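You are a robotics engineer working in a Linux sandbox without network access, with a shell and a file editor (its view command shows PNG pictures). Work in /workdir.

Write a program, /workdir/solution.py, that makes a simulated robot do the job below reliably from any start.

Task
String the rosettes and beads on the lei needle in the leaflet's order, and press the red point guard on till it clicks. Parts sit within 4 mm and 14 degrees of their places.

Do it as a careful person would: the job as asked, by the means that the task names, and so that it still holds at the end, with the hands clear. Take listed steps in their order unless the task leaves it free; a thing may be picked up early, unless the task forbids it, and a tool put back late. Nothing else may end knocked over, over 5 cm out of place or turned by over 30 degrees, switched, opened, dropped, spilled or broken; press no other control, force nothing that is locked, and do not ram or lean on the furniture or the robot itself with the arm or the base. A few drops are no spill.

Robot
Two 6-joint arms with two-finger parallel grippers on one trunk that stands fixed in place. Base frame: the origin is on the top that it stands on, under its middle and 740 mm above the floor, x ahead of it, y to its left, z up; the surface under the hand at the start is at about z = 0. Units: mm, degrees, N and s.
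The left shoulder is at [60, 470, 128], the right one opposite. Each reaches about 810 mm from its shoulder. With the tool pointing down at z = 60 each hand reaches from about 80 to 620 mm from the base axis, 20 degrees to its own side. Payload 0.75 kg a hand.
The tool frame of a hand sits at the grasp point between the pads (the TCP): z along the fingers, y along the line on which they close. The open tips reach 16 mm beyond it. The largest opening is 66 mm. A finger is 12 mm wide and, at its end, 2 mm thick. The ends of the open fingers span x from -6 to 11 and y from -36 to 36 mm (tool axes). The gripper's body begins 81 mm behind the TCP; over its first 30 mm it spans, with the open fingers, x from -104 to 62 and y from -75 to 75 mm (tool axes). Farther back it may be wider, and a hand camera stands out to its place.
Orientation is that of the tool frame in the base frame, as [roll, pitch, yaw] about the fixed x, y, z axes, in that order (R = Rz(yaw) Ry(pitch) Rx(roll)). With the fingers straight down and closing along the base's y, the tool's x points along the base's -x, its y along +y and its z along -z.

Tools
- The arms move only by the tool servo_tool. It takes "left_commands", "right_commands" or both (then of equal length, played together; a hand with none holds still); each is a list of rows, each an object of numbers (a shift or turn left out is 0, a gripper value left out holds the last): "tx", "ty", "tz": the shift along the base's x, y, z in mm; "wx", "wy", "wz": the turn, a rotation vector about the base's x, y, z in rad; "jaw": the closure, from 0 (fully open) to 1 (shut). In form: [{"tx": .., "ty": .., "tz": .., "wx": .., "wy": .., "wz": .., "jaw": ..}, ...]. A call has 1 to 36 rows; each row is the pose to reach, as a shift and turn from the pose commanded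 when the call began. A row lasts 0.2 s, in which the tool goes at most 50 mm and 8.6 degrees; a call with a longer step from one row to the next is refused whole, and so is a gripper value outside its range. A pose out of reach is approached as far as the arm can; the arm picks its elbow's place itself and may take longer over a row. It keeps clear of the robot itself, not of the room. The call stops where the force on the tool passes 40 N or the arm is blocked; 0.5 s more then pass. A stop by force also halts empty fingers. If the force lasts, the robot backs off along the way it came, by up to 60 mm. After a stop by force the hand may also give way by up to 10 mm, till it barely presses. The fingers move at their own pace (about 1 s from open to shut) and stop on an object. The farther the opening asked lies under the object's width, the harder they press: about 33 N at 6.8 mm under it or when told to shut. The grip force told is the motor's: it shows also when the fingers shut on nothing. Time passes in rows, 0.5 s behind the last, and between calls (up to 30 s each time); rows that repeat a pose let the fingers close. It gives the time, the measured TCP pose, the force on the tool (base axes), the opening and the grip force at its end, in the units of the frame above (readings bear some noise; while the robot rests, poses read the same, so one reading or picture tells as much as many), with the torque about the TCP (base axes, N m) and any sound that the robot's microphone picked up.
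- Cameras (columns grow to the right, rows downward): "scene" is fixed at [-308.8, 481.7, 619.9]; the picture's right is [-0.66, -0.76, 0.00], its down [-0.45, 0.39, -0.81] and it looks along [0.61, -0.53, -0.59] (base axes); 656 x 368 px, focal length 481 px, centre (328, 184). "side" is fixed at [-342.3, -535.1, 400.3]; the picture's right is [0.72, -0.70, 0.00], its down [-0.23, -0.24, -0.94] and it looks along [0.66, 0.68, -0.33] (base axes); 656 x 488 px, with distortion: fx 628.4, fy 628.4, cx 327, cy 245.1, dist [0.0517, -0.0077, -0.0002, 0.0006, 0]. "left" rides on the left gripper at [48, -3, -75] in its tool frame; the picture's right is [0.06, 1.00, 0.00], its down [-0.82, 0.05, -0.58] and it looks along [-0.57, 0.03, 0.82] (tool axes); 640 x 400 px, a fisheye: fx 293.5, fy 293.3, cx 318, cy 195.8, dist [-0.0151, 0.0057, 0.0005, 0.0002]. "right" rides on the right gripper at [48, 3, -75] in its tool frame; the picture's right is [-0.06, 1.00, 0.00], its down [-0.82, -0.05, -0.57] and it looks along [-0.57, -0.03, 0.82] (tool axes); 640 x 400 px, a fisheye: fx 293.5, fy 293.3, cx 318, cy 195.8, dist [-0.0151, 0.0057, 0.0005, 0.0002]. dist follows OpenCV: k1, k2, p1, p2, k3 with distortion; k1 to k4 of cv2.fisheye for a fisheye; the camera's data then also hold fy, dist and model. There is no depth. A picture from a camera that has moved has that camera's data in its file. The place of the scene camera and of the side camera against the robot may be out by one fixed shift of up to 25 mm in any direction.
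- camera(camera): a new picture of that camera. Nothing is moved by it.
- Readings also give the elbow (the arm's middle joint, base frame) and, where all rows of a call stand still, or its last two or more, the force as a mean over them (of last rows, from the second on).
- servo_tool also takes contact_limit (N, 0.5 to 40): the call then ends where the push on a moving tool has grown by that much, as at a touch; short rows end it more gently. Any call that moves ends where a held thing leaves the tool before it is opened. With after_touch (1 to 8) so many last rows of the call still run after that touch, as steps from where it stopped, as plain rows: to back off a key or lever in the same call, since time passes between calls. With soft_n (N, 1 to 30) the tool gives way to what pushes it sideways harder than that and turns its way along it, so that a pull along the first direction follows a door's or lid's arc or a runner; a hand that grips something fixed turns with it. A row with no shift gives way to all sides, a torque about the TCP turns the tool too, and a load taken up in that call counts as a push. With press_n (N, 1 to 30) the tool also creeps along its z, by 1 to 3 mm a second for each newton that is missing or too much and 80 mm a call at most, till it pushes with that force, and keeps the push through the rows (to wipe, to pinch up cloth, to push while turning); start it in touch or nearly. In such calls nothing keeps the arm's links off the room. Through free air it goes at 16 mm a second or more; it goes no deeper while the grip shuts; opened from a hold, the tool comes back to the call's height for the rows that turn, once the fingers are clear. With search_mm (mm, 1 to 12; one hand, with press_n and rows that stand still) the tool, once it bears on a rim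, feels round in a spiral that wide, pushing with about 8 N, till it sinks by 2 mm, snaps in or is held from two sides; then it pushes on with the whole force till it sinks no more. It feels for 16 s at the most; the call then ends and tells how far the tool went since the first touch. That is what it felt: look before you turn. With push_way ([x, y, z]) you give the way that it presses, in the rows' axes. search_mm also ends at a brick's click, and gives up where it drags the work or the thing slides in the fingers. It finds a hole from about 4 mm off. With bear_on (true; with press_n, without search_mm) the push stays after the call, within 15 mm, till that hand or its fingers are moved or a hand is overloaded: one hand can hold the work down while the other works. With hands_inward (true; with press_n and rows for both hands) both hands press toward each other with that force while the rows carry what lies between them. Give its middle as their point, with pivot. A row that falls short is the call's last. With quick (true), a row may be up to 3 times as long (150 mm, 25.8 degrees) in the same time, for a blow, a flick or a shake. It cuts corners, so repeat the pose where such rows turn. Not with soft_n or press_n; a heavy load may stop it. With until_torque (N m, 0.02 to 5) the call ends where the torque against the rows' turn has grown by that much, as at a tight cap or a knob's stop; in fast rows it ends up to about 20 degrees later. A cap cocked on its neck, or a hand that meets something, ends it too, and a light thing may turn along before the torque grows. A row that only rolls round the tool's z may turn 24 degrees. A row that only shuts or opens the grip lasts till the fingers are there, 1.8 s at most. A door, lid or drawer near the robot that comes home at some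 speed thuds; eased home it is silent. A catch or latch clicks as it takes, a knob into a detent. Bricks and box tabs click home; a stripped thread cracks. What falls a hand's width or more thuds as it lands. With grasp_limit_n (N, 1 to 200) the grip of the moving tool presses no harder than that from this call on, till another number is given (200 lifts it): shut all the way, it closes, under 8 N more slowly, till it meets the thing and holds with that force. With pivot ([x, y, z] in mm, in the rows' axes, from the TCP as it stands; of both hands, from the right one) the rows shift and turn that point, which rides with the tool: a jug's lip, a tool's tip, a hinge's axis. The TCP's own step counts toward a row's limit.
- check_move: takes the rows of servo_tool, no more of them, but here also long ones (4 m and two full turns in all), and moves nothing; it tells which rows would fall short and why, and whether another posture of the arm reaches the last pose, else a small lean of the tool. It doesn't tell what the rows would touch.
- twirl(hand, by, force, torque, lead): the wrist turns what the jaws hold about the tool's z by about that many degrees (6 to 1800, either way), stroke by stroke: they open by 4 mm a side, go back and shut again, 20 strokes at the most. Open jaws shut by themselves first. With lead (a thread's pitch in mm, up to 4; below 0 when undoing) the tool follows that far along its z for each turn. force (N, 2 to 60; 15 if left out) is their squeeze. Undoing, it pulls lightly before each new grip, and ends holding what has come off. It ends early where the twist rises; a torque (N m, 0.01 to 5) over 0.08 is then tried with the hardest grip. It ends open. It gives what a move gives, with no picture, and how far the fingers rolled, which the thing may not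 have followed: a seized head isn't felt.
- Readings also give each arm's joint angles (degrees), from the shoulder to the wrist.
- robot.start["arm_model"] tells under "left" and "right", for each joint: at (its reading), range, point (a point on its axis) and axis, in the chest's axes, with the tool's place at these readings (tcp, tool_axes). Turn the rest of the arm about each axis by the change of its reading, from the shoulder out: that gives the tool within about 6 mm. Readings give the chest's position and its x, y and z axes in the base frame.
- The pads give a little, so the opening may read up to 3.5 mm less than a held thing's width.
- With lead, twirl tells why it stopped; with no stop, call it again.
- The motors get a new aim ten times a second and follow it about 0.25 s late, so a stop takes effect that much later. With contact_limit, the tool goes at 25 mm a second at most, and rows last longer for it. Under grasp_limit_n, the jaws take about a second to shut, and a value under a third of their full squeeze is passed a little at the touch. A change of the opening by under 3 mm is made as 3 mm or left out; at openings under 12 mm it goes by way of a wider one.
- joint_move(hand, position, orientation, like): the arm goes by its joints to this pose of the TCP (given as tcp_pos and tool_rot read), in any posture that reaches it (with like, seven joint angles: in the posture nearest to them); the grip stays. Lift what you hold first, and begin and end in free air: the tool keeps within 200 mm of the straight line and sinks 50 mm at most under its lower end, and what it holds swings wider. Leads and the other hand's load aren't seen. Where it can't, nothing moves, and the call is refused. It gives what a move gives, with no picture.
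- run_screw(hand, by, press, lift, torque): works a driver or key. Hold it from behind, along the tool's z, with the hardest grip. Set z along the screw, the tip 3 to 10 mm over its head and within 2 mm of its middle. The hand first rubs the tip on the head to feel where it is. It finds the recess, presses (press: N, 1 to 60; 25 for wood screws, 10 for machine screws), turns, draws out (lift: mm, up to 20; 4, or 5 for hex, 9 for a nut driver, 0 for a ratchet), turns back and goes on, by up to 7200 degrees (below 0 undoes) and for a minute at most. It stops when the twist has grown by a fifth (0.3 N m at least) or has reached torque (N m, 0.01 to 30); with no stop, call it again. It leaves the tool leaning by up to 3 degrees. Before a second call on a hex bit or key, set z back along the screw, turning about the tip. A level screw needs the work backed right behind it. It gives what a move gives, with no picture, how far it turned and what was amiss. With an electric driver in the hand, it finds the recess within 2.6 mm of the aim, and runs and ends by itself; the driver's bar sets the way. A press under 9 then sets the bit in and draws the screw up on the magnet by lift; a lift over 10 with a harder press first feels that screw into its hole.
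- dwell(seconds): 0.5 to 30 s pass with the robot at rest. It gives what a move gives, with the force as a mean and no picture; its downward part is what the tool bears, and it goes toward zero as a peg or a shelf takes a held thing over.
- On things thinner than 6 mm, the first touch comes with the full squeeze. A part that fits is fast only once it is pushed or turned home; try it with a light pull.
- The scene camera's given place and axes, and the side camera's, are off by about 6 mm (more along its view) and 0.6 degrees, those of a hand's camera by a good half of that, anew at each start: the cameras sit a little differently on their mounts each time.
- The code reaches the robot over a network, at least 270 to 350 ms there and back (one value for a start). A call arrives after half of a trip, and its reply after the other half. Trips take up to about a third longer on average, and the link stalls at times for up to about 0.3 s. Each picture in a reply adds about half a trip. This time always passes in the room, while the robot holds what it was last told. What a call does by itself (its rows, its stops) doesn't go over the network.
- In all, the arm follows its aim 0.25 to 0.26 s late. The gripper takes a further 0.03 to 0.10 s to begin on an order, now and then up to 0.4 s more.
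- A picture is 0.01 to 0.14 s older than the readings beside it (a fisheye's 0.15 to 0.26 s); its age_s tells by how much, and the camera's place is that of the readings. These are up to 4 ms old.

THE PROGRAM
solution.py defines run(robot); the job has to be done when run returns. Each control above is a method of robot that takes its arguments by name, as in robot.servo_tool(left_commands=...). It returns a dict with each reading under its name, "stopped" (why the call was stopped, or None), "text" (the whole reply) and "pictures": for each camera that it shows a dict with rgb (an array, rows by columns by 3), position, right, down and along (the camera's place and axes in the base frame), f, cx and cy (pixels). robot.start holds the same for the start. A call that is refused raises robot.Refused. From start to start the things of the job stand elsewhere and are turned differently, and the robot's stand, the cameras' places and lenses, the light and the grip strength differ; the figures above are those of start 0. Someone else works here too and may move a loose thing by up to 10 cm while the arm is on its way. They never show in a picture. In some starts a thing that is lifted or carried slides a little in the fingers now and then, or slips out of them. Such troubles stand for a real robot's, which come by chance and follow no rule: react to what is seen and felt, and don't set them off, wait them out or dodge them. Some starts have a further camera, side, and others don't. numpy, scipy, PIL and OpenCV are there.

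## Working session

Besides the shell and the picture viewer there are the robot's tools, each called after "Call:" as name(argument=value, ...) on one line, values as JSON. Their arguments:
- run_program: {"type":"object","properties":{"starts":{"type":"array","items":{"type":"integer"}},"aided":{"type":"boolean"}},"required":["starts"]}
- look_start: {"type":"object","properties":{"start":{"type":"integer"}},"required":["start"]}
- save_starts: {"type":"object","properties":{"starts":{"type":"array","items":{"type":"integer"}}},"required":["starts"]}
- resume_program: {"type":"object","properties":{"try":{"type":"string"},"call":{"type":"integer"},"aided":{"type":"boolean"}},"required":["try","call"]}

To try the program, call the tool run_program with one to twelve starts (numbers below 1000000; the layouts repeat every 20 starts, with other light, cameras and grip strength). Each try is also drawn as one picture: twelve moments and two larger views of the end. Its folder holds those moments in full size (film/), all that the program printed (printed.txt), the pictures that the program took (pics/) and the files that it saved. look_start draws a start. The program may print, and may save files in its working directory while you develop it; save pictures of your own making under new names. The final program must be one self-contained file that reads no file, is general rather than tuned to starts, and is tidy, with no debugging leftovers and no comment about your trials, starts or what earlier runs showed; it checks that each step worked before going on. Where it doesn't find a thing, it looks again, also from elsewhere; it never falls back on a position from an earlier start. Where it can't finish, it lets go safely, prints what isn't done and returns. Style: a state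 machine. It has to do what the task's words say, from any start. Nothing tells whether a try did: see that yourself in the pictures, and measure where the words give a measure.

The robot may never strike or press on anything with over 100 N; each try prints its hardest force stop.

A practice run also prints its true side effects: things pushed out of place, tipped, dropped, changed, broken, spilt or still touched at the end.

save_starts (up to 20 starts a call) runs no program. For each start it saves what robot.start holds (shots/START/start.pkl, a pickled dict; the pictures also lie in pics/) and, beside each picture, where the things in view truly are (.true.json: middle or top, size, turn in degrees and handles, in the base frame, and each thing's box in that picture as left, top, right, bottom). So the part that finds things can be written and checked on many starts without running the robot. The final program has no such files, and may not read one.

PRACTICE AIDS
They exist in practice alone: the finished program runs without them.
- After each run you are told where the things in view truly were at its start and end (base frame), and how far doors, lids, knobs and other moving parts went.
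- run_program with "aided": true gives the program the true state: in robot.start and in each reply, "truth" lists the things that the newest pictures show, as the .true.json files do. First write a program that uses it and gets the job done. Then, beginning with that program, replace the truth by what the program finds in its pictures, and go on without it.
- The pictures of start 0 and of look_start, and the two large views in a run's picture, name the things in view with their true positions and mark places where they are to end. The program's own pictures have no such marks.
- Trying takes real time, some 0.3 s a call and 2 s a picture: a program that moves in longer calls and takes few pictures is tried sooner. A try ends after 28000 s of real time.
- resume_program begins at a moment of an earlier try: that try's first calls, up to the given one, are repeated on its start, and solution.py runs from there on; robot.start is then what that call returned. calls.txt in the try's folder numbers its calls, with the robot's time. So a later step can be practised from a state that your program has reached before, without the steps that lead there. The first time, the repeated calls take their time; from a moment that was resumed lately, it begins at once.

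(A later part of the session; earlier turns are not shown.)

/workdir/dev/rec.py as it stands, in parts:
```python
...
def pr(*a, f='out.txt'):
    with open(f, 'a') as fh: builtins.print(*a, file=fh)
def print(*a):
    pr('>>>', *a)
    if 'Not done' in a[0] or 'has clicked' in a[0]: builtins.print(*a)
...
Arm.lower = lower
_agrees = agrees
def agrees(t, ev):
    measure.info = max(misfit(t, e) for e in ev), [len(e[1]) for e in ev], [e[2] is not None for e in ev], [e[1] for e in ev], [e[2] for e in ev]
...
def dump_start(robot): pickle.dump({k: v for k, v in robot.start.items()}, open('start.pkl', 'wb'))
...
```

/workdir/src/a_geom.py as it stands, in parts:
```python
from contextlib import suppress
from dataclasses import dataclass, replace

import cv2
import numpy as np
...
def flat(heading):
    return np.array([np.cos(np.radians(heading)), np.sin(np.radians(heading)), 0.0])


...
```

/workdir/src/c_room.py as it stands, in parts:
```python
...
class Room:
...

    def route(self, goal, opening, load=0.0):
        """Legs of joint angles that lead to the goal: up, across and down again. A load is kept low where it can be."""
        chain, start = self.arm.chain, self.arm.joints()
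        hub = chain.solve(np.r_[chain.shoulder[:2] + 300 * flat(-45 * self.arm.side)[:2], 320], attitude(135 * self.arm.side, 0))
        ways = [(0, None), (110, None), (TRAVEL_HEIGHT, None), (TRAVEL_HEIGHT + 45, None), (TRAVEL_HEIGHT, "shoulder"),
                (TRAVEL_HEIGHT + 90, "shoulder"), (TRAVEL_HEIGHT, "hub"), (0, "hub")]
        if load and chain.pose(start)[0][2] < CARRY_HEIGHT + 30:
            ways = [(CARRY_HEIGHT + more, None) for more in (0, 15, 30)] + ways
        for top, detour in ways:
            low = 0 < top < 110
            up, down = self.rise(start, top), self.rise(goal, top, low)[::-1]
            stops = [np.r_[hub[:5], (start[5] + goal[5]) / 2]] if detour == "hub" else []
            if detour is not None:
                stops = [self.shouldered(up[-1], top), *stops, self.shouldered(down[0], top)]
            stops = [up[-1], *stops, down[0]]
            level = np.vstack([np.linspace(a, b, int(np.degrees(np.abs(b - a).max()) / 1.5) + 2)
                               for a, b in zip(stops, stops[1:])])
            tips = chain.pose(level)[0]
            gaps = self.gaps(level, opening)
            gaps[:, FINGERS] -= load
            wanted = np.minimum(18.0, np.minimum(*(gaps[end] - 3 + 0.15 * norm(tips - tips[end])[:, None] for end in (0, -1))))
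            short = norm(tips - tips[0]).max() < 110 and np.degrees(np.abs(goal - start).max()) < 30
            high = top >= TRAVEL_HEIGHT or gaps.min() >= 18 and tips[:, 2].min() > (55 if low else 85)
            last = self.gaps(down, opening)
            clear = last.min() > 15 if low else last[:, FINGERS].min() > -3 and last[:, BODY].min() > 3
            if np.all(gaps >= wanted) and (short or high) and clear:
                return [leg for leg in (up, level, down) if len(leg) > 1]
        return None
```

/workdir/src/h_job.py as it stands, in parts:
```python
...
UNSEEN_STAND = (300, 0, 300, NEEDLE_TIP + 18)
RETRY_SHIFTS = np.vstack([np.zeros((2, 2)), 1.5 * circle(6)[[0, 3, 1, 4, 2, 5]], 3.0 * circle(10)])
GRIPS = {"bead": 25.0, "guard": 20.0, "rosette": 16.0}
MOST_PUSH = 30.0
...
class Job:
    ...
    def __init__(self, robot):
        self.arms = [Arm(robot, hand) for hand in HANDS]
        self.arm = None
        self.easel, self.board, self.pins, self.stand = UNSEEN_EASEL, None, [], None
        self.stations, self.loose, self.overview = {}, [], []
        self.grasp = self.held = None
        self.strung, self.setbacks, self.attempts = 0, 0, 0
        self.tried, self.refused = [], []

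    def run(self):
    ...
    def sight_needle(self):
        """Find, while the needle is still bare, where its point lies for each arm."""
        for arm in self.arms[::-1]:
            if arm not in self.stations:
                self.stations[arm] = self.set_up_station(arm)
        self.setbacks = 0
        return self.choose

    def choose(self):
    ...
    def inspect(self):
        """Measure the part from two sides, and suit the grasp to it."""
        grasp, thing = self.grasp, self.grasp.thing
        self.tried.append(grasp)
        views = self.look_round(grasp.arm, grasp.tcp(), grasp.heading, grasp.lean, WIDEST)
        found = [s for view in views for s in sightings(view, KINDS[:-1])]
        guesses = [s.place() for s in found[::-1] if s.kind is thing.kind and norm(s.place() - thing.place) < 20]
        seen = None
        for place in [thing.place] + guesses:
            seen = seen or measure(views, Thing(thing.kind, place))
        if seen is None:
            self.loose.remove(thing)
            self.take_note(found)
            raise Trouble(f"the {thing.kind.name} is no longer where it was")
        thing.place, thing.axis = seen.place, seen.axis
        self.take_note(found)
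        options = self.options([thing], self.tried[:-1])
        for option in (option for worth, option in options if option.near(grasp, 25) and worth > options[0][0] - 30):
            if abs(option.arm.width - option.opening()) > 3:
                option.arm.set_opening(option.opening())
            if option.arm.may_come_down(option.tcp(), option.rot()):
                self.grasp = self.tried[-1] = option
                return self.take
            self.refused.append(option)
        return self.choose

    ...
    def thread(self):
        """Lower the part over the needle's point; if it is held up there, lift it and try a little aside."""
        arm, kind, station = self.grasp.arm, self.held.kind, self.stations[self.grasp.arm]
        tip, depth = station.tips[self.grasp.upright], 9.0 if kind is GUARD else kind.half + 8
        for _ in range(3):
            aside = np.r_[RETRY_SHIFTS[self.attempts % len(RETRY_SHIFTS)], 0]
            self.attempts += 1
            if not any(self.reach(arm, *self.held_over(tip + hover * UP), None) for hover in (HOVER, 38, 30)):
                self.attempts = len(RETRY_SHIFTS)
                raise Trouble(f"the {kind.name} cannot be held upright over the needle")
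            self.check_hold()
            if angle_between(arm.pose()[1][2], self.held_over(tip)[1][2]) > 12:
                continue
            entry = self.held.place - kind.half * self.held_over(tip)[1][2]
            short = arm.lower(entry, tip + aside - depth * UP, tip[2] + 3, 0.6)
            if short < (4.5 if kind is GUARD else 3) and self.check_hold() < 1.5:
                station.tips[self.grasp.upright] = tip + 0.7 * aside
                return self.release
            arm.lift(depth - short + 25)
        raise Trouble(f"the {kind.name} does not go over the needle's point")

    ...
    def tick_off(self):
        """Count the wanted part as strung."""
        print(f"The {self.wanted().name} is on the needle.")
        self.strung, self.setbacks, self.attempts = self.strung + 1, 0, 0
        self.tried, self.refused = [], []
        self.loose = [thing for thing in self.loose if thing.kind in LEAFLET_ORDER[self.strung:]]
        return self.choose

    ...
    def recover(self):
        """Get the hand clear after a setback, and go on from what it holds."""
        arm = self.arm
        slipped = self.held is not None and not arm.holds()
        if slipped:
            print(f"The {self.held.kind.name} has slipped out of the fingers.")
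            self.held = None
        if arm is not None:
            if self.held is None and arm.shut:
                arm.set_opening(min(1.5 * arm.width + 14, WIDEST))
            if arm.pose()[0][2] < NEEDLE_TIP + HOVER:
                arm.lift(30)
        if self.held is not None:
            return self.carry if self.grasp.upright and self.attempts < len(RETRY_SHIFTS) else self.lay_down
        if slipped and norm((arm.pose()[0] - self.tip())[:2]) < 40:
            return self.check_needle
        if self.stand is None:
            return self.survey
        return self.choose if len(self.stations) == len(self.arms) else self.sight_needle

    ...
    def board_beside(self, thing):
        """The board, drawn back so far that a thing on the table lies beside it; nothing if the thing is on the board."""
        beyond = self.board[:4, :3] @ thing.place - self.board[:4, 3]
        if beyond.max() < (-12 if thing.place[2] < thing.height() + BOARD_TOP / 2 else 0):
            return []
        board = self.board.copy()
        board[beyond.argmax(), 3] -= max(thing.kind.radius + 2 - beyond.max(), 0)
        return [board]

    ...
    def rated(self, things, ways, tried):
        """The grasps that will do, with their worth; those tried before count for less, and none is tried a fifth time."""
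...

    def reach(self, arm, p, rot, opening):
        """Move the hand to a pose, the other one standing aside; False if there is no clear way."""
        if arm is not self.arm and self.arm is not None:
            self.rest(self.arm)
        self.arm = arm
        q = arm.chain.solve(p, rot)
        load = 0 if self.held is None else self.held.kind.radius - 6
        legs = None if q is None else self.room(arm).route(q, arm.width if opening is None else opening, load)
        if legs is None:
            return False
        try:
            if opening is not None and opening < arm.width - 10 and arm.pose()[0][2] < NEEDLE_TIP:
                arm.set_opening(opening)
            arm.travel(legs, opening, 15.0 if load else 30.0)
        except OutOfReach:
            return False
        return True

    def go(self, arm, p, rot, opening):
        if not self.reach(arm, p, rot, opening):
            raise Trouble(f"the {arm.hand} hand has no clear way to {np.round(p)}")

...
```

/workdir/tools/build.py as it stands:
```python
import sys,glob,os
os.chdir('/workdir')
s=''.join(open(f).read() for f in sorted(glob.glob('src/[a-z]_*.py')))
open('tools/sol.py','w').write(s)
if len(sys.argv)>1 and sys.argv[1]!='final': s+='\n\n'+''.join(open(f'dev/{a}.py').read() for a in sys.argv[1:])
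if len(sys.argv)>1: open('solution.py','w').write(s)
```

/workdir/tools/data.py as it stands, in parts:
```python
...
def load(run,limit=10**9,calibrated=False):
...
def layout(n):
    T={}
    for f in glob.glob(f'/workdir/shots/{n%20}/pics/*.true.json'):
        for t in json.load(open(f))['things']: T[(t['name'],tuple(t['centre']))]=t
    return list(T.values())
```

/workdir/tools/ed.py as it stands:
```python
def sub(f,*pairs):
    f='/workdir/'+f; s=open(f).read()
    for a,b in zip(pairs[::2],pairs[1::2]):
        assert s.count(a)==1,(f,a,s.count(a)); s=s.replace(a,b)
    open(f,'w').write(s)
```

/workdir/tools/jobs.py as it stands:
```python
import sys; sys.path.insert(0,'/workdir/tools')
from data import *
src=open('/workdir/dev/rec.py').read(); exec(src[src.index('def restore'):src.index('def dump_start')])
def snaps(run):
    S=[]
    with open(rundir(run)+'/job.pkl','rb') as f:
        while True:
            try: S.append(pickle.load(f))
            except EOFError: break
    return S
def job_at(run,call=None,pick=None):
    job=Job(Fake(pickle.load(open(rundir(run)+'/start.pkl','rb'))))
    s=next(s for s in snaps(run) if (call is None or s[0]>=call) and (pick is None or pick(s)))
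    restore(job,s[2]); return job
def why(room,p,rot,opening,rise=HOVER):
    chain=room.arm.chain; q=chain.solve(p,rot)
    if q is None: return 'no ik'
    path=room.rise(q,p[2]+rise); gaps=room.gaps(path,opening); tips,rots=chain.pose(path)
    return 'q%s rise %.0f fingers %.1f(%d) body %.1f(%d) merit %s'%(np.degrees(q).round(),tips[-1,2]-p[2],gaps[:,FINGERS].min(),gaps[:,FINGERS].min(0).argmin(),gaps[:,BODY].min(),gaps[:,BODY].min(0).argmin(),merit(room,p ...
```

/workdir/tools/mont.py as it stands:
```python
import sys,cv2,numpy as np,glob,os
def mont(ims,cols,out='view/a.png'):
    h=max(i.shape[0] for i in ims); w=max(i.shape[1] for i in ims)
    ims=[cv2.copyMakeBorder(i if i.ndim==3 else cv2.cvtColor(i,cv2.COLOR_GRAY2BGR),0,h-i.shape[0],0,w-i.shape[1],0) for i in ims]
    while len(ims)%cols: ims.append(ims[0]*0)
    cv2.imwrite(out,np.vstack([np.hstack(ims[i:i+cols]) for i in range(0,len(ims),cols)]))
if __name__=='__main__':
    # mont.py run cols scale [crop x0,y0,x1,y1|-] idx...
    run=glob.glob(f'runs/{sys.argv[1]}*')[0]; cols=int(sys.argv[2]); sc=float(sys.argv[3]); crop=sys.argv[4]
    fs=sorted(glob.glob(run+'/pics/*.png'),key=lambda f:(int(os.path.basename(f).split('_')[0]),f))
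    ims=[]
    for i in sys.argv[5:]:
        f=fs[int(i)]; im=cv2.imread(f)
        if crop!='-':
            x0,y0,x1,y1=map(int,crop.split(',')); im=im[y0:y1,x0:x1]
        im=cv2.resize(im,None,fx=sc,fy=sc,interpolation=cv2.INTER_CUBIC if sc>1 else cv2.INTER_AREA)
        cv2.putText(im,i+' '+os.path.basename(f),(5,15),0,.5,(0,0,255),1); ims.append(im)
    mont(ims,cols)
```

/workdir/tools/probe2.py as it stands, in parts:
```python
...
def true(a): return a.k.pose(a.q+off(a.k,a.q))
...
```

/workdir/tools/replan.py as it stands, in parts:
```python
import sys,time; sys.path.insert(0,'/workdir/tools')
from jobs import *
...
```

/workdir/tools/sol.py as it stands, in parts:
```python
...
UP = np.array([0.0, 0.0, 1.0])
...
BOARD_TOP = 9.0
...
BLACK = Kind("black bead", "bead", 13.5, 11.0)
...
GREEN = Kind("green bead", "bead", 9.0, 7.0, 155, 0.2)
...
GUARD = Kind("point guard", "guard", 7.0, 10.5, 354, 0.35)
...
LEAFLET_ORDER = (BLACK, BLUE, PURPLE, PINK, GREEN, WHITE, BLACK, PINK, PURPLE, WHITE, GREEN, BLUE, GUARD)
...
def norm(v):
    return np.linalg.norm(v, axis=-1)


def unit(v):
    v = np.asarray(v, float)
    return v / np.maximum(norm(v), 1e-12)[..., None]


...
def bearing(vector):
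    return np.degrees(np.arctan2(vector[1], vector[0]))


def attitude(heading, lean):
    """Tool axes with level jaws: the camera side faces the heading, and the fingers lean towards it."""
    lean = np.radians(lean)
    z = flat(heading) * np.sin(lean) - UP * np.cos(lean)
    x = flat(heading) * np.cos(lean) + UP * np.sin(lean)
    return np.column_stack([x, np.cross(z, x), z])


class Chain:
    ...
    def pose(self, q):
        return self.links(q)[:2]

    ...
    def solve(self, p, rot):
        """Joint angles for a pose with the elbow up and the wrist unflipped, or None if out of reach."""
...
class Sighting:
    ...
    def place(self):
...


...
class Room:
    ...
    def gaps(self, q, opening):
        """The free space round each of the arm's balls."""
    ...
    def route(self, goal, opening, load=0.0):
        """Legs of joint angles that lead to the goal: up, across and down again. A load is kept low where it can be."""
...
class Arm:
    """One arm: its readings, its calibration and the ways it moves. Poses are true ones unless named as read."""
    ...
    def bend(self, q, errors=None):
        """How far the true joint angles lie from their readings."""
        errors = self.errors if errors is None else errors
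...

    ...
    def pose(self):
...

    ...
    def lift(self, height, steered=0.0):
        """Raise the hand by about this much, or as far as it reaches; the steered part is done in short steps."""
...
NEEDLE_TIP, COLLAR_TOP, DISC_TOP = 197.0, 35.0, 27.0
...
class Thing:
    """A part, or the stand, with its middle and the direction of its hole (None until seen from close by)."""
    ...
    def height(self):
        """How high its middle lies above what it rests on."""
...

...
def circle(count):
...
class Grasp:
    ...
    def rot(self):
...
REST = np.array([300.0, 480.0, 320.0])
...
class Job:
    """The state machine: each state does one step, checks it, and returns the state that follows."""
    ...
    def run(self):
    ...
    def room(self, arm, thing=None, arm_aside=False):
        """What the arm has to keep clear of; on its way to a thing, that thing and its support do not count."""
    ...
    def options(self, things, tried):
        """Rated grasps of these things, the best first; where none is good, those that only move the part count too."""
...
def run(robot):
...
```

```bash
cd /workdir && python3 - <<'E'
import sys; sys.path.insert(0,'/workdir/tools')
from ed import sub
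sub('src/a_geom.py','from dataclasses import dataclass, replace\n','from dataclasses import dataclass, replace\nfrom itertools import cycle\n')
sub('src/h_job.py',
'''RETRY_SHIFTS = np.vstack([np.zeros((2, 2)), 1.5 * circle(6)[[0, 3, 1, 4, 2, 5]], 3.0 * circle(10)])
''','''RETRY_SHIFTS = [size * flat(heading + size * 30) for size in (1.5, 2.2, 3.0) for heading in (0, 180, 90, 270)]
''',
'''        self.strung, self.setbacks, self.attempts = 0, 0, 0
        self.tried, self.refused = [], []
''','''        self.strung, self.setbacks, self.chances = 0, 0, 0
        self.tried, self.refused, self.shifts = [], [], cycle(RETRY_SHIFTS)
''',
'''        self.loose.remove(thing)
        arm.lift(25, 8''','''        self.loose.remove(thing)
        self.chances = 2 if grasp.upright else 0
        arm.lift(25, 8''',
'''        self.attempts = 0
        return self.choose
''','''        return self.choose
''',
'''        for _ in range(3):
            aside = np.r_[RETRY_SHIFTS[self.attempts % len(RETRY_SHIFTS)], 0]
            self.attempts += 1
''','''        for attempt in range(3):
            aside = next(self.shifts) if attempt > 1 or self.chances < 2 else np.zeros(3)
''',
'''                self.attempts = len(RETRY_SHIFTS)
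''','''                self.chances = 0
''',
'''        self.strung, self.setbacks, self.attempts = self.strung + 1, 0, 0
        self.tried, self.refused = [], []
''','''        self.strung, self.setbacks = self.strung + 1, 0
        self.tried, self.refused, self.shifts = [], [], cycle(RETRY_SHIFTS)
''',
'''            return self.carry if self.grasp.upright and self.attempts < len(RETRY_SHIFTS) else self.lay_down
''','''            self.chances -= 1
            return self.carry if self.chances > 0 else self.lay_down
''')
E
python3 tools/build.py; grep -l "no room to look round \[311" runs/03[02]*/out.txt; f=$(grep -l "no room to look round \[311" runs/03[02]*/out.txt | head -1); grep -n -B4 -A3 "no room to look round \[311" $f | cut -c1-200 | head -40
```

```text
runs/030_start31/out.txt
187-[725] lay_down 12 
188-    lower calls 726-740 short 0.8 start [-5. -1. 40.] lag -10>6 entry 1.10 after 1.10 end [0.8 0.1 0.8] Fz 9.9 rot 0.3
189-[744] choose 12 
190-[744] inspect 12 point guard right h-179 l-29 u58.0 [315. -71.  16.]
191:>>> Setback: the right hand has no room to look round [311. -71.  29.].
192-[747] recover 12 
193-[749] choose 12 
194-[749] inspect 12 point guard right h-179 l-29 u58.0 [315. -71.  16.]
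195:>>> Setback: the right hand has no room to look round [311. -71.  29.].
196-[751] recover 12 
197-[753] choose 12 
198-[753] inspect 12 point guard right h-179 l-29 u58.0 [315. -71.  16.]
199:>>> Setback: the right hand has no room to look round [311. -71.  29.].
200-[755] recover 12 
201-[757] choose 12 
202-[757] inspect 12 point guard right h-179 l0 uNone [315. -71.  16.]
```

```bash
cd /workdir && cat > tools/replan.py <<'E'
import sys,time; sys.path.insert(0,'/workdir/tools')
from jobs import *
from multiprocessing import Pool
def one(run):
    job=job_at(run,pick=lambda s:s[1]=='choose'); out=[]; T=layout(int(run.split('start')[1])); t0=time.time()
    for a in job.arms: a.q=a.chain.solve(REST*[1,a.side,1],attitude(180,0))
    if run.endswith('44'): job.loose.append(Thing(GREEN,np.array([112,-331,6.])))
    for t in job.loose:
        c=min((x for x in T if t.kind.name in x['name']),key=lambda x:norm(t.place-x['centre'])); t.place[2]=c['centre'][2]
        t.axis=UP if abs(c['tilt']-90)>45 else flat(c['yaw']-90)
    for k,kind in enumerate(LEAFLET_ORDER):
        job.strung=k; things=[t for t in job.loose if t.kind is kind]
        o=job.options(things,[])
        if not o: out.append('NONE:%s%s'%(kind.name,[t.place.round() for t in things])); continue
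        w,g=o[0]; job.arm=g.arm; job.loose.remove(g.thing)
        if w<25 or not g.upright or g.lean not in (30,-32): out.append('%s %s h%.0f l%.0f u%s w%.0f'%(kind.name[:7],g.arm.hand[0],g.heading,g.lean,g.upright and int(g.upright),w))
    return '%s %.0fs %s'%(run[-2:],time.time()-t0,' | '.join(out))
if __name__=='__main__':
    with Pool(2) as p:
        for l in p.imap(one,sys.argv[1:]): print(l,flush=True)
E
ls runs | grep "^0\(25\|30\|32\)" | tr '\n' ' '; python3 tools/replan.py 032_start40 025_start21 025_start22 032_start43 032_start44 025_start25 025_start26 030_start47 030_start28 032_start49 025_start30 030_start31 030_start32 032_start53 025_start34 030_start35 032_start56 032_start37 030_start38 032_start39
```

```text
025_start21 025_start22 025_start23 025_start24 025_start25 025_start26 025_start27 025_start29 025_start30 025_start33 025_start34 025_start35 030_start24 030_start28 030_start31 030_start32 030_start35 030_start36 030_start38 030_start47 032_start37 032_start39 032_start40 032_start43 032_start44 032_start49 032_start53 032_start56 40 21s purple  l h-22 l30 u30 w6
21 22s green b r h-142 l30 u30 w25 | point g r h-5 l-32 u58 w19
22 23s point g r h167 l-15 uNone w-9
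43 23s green b l h-30 l30 u30 w13
44 23s green b r h-158 l30 u30 w17
25 23s 
26 22s 
47 24s green b r h-158 l30 uNone w-49 | point g r h-130 l0 uNone w5
28 22s purple  r h-179 l-32 u58 w24
49 22s point g r h-130 l-30 uNone w-64
30 20s point g r h166 l-15 uNone w-26
31 21s 
32 29s black b l h0 l-15 uNone w-14 | purple  r h165 l30 u30 w23
53 15s purple  r h15 l30 u30 w20 | white r l h-180 l-15 uNone w5 | blue ro r h52 l36 u30 w16 | point g l h-97 l30 uNone w-12
34 22s point g r h-108 l22 uNone w2
35 19s 
56 19s point g l h-4 l15 uNone w-18
37 20s green b r h8 l30 u30 w24
38 19s point g l h59 l-32 u58 w17
39 22s black b r h150 l30 u30 w12
```

```bash
cd /workdir && cat > /tmp/stuck.py <<'E'
import sys; sys.path.insert(0,'/workdir/tools')
from jobs import *
for c,name,s in snaps('032_start39'):
    if name=='recover' and c>460:
        job=job_at('032_start39',call=c,pick=lambda x:x[1]=='recover'); arm=job.arms[0]
        if arm.pose()[0][1]>300: continue
        q=arm.chain.solve(REST,attitude(180,0)); legs=job.room(arm).route(q,arm.width)
        print(c,arm.pose()[0].round(),np.degrees(arm.q).round(),legs and [len(l) for l in legs], legs and job.room(arm).gaps(np.vstack(legs),arm.width).min().round(1))
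E
python3 /tmp/stuck.py
```

```text
469 [ 98. -23.  75.] [ 79.  49.  47.  14. 107.  42.] [4, 71] 12.6
510 [95.  0. 62.] [ 83.  50.  49.   6. 111.  22.] [5, 74] 4.0
541 [ 68. -24.  64.] [ 83.  49.  50.  15. 104.  44.] [6, 71] 4.6
561 [ 99. -22.  75.] [ 79.  49.  47.  14. 107.  42.] [5, 71] 11.5
563 [ 99. -20. 110.] [ 79.  50.  40.  15. 115.  44.] [72] 10.7
582 [ 94. -26.  72.] [ 81.  53.  41.  12. 112.  37.] None None
586 [97. -6. 61.] [ 84.  53.  43.   3. 114.  16.] None None
588 [98. -2. 93.] [ 84.  53.  37.   3. 122.  16.] None None
589 [ 99.  -2. 111.] [ 84.  53.  33.   3. 126.  16.] [75] 8.8
590 [ 98.  -1. 118.] [ 84.  52.  33.   3. 126.  16.] [75] 8.3
591 [ 98.  -1. 124.] [ 84.  51.  34.   3. 126.  16.] [74] 8.5
592 [ 97.  -1. 126.] [ 84.  51.  34.   3. 126.  16.] [74] 9.0
```

```bash
cd /workdir && python3 - <<'E'
import sys; sys.path.insert(0,'/workdir/tools')
from ed import sub
sub('src/c_room.py',
'def route(self, goal, opening, load=0.0):','def route(self, goal, opening, load, margin):',
'wanted = np.minimum(18.0, np.minimum(','wanted = np.minimum(margin, np.minimum(',
'gaps.min() >= 18 and tips','gaps.min() >= margin and tips')
sub('src/h_job.py',
'def reach(self, arm, p, rot, opening):','def reach(self, arm, p, rot, opening, margin=18.0):',
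'arm.width if opening is None else opening, load)','arm.width if opening is None else opening, load, margin)',
'''        if not self.reach(arm, p, rot, opening):
            raise''','''        """Move the hand to a pose, by a narrow way if there is no roomy one."""
        if not any(self.reach(arm, p, rot, opening, margin) for margin in (18.0, 6.0)):
            raise''')
E
python3 tools/build.py; sed -i 's/route(q,arm.width)/route(q,arm.width,0,6.)/' /tmp/stuck.py; python3 /tmp/stuck.py; cat > /tmp/opt.py <<'E'
import sys; sys.path.insert(0,'/workdir/tools')
from jobs import *
for run,call,kind in (('032_start39',452,BLACK),('032_start44',706,GREEN),('032_start56',692,GUARD),('032_start49',None,GUARD),('030_start47',None,GREEN)):
    if call: job=job_at(run,call=call,pick=lambda s:s[1]=='choose')
    else: job=job_at(run,pick=lambda s:s[1]=='choose' and any(k==kind.name and a is not None for k,p,a in s[2]['loose']))
    job.loose=[t for t in job.loose if t.kind in LEAFLET_ORDER[job.strung:]]
    for a in job.arms: a.q=a.chain.solve(REST*[1,a.side,1],attitude(180,0))
    T=[t for t in job.loose if t.kind is kind and t.axis is not None] or [t for t in job.loose if t.kind is kind]
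    if run=='032_start56': T=[Thing(GUARD,np.array([397.1,155.4,6.9]),unit([-.08,-.99,.09]))]; job.loose=T
    print(run,job.strung,T[0].place,T[0].axis)
    O=job.options(T,[]); 
    if O and O[0][0]>0: O+=sorted([(w-45,g) for w,g in job.rated(T,ways_to_shift,[])],key=lambda o:-o[0])
    print('   ',' '.join('%s/h%.0f/l%.0f/%s:%.0f'%(g.arm.hand[0],g.heading,g.lean,'u' if g.upright else 's',w) for w,g in O[:22]))
E
python3 /tmp/opt.py
```

```text
469 [ 98. -23.  75.] [ 79.  49.  47.  14. 107.  42.] [4, 71] 12.6
510 [95.  0. 62.] [ 83.  50.  49.   6. 111.  22.] [5, 74] 4.0
541 [ 68. -24.  64.] [ 83.  49.  50.  15. 104.  44.] [6, 57] 4.6
561 [ 99. -22.  75.] [ 79.  49.  47.  14. 107.  42.] [5, 71] 11.5
563 [ 99. -20. 110.] [ 79.  50.  40.  15. 115.  44.] [72] 10.7
582 [ 94. -26.  72.] [ 81.  53.  41.  12. 112.  37.] [2, 74] 17.4
586 [97. -6. 61.] [ 84.  53.  43.   3. 114.  16.] [3, 76] 4.3
588 [98. -2. 93.] [ 84.  53.  37.   3. 122.  16.] [76] 7.8
589 [ 99.  -2. 111.] [ 84.  53.  33.   3. 126.  16.] [75] 8.8
590 [ 98.  -1. 118.] [ 84.  52.  33.   3. 126.  16.] [75] 8.3
591 [ 98.  -1. 124.] [ 84.  51.  34.   3. 126.  16.] [74] 8.5
592 [ 97.  -1. 126.] [ 84.  51.  34.   3. 126.  16.] [74] 9.0
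032_start39 6 [73.97 -9.27 10.77] [ 0.02 -0.02  1.  ]
    r/h150/l30/u:19 r/h142/l30/u:18 r/h135/l30/u:13 l/h150/l30/u:5 l/h142/l30/u:3 r/h135/l36/u:1 l/h-142/l30/u:-2 l/h135/l30/u:-3 r/h128/l30/u:-3 r/h-142/l30/u:-11 r/h128/l36/u:-15 l/h135/l36/u:-17 l/h128/l30/u:-20 l/h-135/l30/u:-38 r/h120/l30/u:-41 r/h-135/l30/u:-49 r/h120/l36/u:-52 l/h120/l30/u:-59 l/h-128/l30/u:-71 r/h112/l30/u:-74 l/h-128/l36/u:-81 r/h-128/l30/u:-82
032_start44 10 [ 112.28 -331.29    5.32] [-0.02  0.04  1.  ]
    r/h-158/l30/u:15 r/h-172/l30/u:13 r/h-165/l30/u:12 r/h-180/l30/u:6 r/h-150/l30/u:2 r/h-158/l36/u:-3 r/h-180/l36/u:-4 r/h-150/l36/u:-20 r/h-142/l30/u:-30 r/h-142/l36/u:-52 r/h-135/l30/u:-62 r/h-135/l36/u:-82 r/h22/l-30/s:-26 r/h-158/l22/s:-27 r/h15/l-30/s:-30 r/h-158/l30/s:-30 r/h-172/l30/s:-32 r/h-165/l30/s:-33 r/h-165/l22/s:-33 r/h15/l-24/s:-35 r/h22/l-24/s:-36 r/h8/l-30/s:-37
032_start56 12 [397.1 155.4   6.9] [-0.08 -0.99  0.09]
    l/h-5/l15/s:-18 l/h175/l-30/s:-19 l/h-5/l22/s:-23 l/h175/l-24/s:-24 l/h-5/l30/s:-41 l/h-5/l0/s:-51
032_start49 12 [ 381.84 -107.48    1.87] [ 0.78 -0.62 -0.09]
    r/h-39/l15/s:-63 r/h-39/l22/s:-65 r/h141/l-24/s:-66 r/h141/l-15/s:-69 r/h-39/l0/s:-71 r/h141/l-30/s:-71 r/h-39/l30/s:-86 r/h-39/l-15/s:-89
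030_start47 10 [ 152.   -366.77    8.57] [0.78 0.03 0.62]
    r/h2/l-21/u:-6 r/h-165/l30/s:-24 r/h-165/l22/s:-25 r/h-158/l30/s:-26 r/h-172/l30/s:-26 r/h-172/l22/s:-27 r/h-158/l22/s:-29 r/h-150/l30/s:-30 r/h-180/l30/s:-30 r/h15/l-30/s:-34 r/h-165/l15/s:-34 r/h-150/l22/s:-35 r/h8/l-30/s:-35 r/h-180/l22/s:-35 r/h0/l-30/s:-37 r/h-172/l15/s:-38 r/h-158/l15/s:-40 r/h-165/l36/s:-41 r/h-172/l36/s:-42 r/h-158/l36/s:-43 r/h8/l-24/s:-46 r/h-180/l36/s:-46
```

```bash
cd /workdir && python3 - <<'E'
import sys; sys.path.insert(0,'/workdir/tools')
from ed import sub
sub('src/h_job.py',
'''        """The board, drawn back so far that a thing on the table lies beside it; nothing if the thing is on the board."""
        beyond = self.board[:4, :3] @ thing.place - self.board[:4, 3]
        if beyond.max() < (-12 if thing.place[2] < thing.height() + BOARD_TOP / 2 else 0):
            return []
        board = self.board.copy()
        board[beyond.argmax(), 3] -= max(thing.kind.radius + 2 - beyond.max(), 0)
''','''        """The board, placed so that a thing on the table lies beside it; nothing if the thing is on the board."""
        beyond, ground = self.board[:4, :3] @ thing.place - self.board[:4, 3], thing.place[2] - thing.height()
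        if beyond.max() < (-12 if ground < BOARD_TOP / 2 else 0):
            return []
        board = self.board.copy()
        board[beyond.argmax(), 3] -= max(thing.kind.radius + 2 - beyond.max(), 0)
        board[4, 3] += min(ground, 0)
''')
E
python3 tools/build.py; python3 /tmp/opt.py | tail -4; cat dev/part.py
```

```text
032_start49 12 [ 381.84 -107.48    1.87] [ 0.78 -0.62 -0.09]
    r/h141/l-30/s:-29 r/h141/l-24/s:-33 r/h-39/l22/s:-34 r/h-39/l15/s:-38 r/h141/l-15/s:-44 r/h-39/l30/s:-44 r/h-39/l0/s:-54 r/h-39/l-15/s:-89 r/h-129/l-30/s:-125
030_start47 10 [ 152.   -366.77    8.57] [0.78 0.03 0.62]
    r/h2/l-21/u:-6 r/h-165/l30/s:-23 r/h-165/l22/s:-25 r/h-158/l30/s:-25 r/h-172/l30/s:-26 r/h-172/l22/s:-27 r/h-158/l22/s:-29 r/h-150/l30/s:-30 r/h-180/l30/s:-30 r/h15/l-30/s:-33 r/h-165/l15/s:-34 r/h-150/l22/s:-35 r/h8/l-30/s:-35 r/h-180/l22/s:-35 r/h0/l-30/s:-37 r/h-172/l15/s:-38 r/h-158/l15/s:-40 r/h-165/l36/s:-41 r/h-172/l36/s:-42 r/h-158/l36/s:-42 r/h15/l-24/s:-46 r/h8/l-24/s:-46
def run(robot):
    global LEAFLET_ORDER
    dump_start(robot); t = time.time()
    import json, glob
    T = {(x['name'], tuple(x['centre'])): x for x in robot.start['truth']}.values()
    K = {'large black bead': BLACK, 'purple bead': PURPLE, 'green bead': GREEN}
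    lying = [x for x in T if x['name'] in K and 20 < x['tilt'] < 160]
    standing = [np.array(x['centre']) for x in T if x['name'] in K and not 20 < x['tilt'] < 160]
    LEAFLET_ORDER = tuple(K[x['name']] for x in lying) + (GUARD,); pr([k.name for k in LEAFLET_ORDER])
    best = Job.best_grasp
    Job.best_grasp = lambda self, things, ways: best(self, [t for t in things if all(norm(t.place - s) > 15 for s in standing)] or things, ways)
    Job(robot).run(); pr('real time %.0f cpu %.0f' % (time.time() - t, time.process_time()))
```

```bash
cd /workdir && cat > dev/hard.py <<'E'
def run(robot):
    global LEAFLET_ORDER
    dump_start(robot); t = time.time()
    table = [((70, -5), 6), ((102, -334), 10), ((401, 155), 12), ((389, -106), 12), ((149, -369), 10)]
    T = [np.array(x['centre'][:2]) for x in robot.start['truth'] if 'bead' in x['name'] or 'guard' in x['name']]
    import json, glob
    L = {}
    for n in range(20):
        L[n] = [np.array(x['centre'][:2]) for f in glob.glob(f'/workdir/shots/{n}/pics/*.true.json') for x in json.load(open(f))['things'] if 'bead' in x['name'] or 'guard' in x['name']]
    n = min(L, key=lambda n: sum(min(norm(a - b) for b in L[n]) for a in T))
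    spot, index = next((np.array(p), i) for p, i in table if any(norm(p - b) < 6 for b in L[n]))
    top = COLLAR_TOP + sum(2 * k.half for k in LEAFLET_ORDER[:index]); kind = LEAFLET_ORDER[index]; LEAFLET_ORDER = (kind,)
    pr('layout', n, kind.name, spot, top)
    room, options = Job.room, Job.options
    def fake_room(self, arm, thing=None, arm_aside=False):
        r = room(self, arm, thing, arm_aside)
        if len(self.stations) == 2: r.posts = np.vstack([r.posts, (*self.stand.place[:2], 24, top)])
        return r
    Job.room = fake_room
    others = [b for b in L[n] if norm(b - spot) > 8]
    choose = Job.choose
    def pick(self):
        for th in self.loose:
            if th.kind is kind and any(norm(th.place[:2] - b) < 18 for b in others): th.kind = replace(kind, name='other')
        return choose(self) if self.strung == 0 or kind is GUARD else self.finish
    Job.choose = pick
    note_ = Job.take_note
    def take_note(self, found, least=2): return note_(self, [s for s in found if all(norm(s.place()[:2] - b) > 22 for b in others)], least)
    Job.take_note = take_note
    Job(robot).run(); pr('real time %.0f cpu %.0f' % (time.time() - t, time.process_time()))
E
python3 - <<'E'
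import sys; sys.path.insert(0,'/workdir/tools')
from ed import sub
sub('dev/rec.py','''_agrees = agrees
''','''_mcd = Arm.may_come_down
def mcd(self, p, rot):
    ok = _mcd(self, p, rot); q = self.chain.solve(p, rot); CALLS[0] += 1
    pr('    vet h%.0f l%.0f w%.0f %s read-est %s' % (bearing(rot[:, 0]), np.degrees(np.arcsin(rot[2, 0])), self.width, ok, (self.chain.pose(q - self.bend(q))[0] - p).round())); return ok
Arm.may_come_down = mcd
_agrees = agrees
''')
E
python3 tools/build.py rec hard; python3 -c "
import sys; sys.path.insert(0,'/workdir/tools')
from data import *
print([(x['name'],x['centre'],x['tilt']) for x in layout(7) if 'green' in x['name']])"
```

```text
[('green bead', [149.0, -369.0, 9.0], 132), ('green bead', [373.0, 38.0, 16.0], 0)]
```

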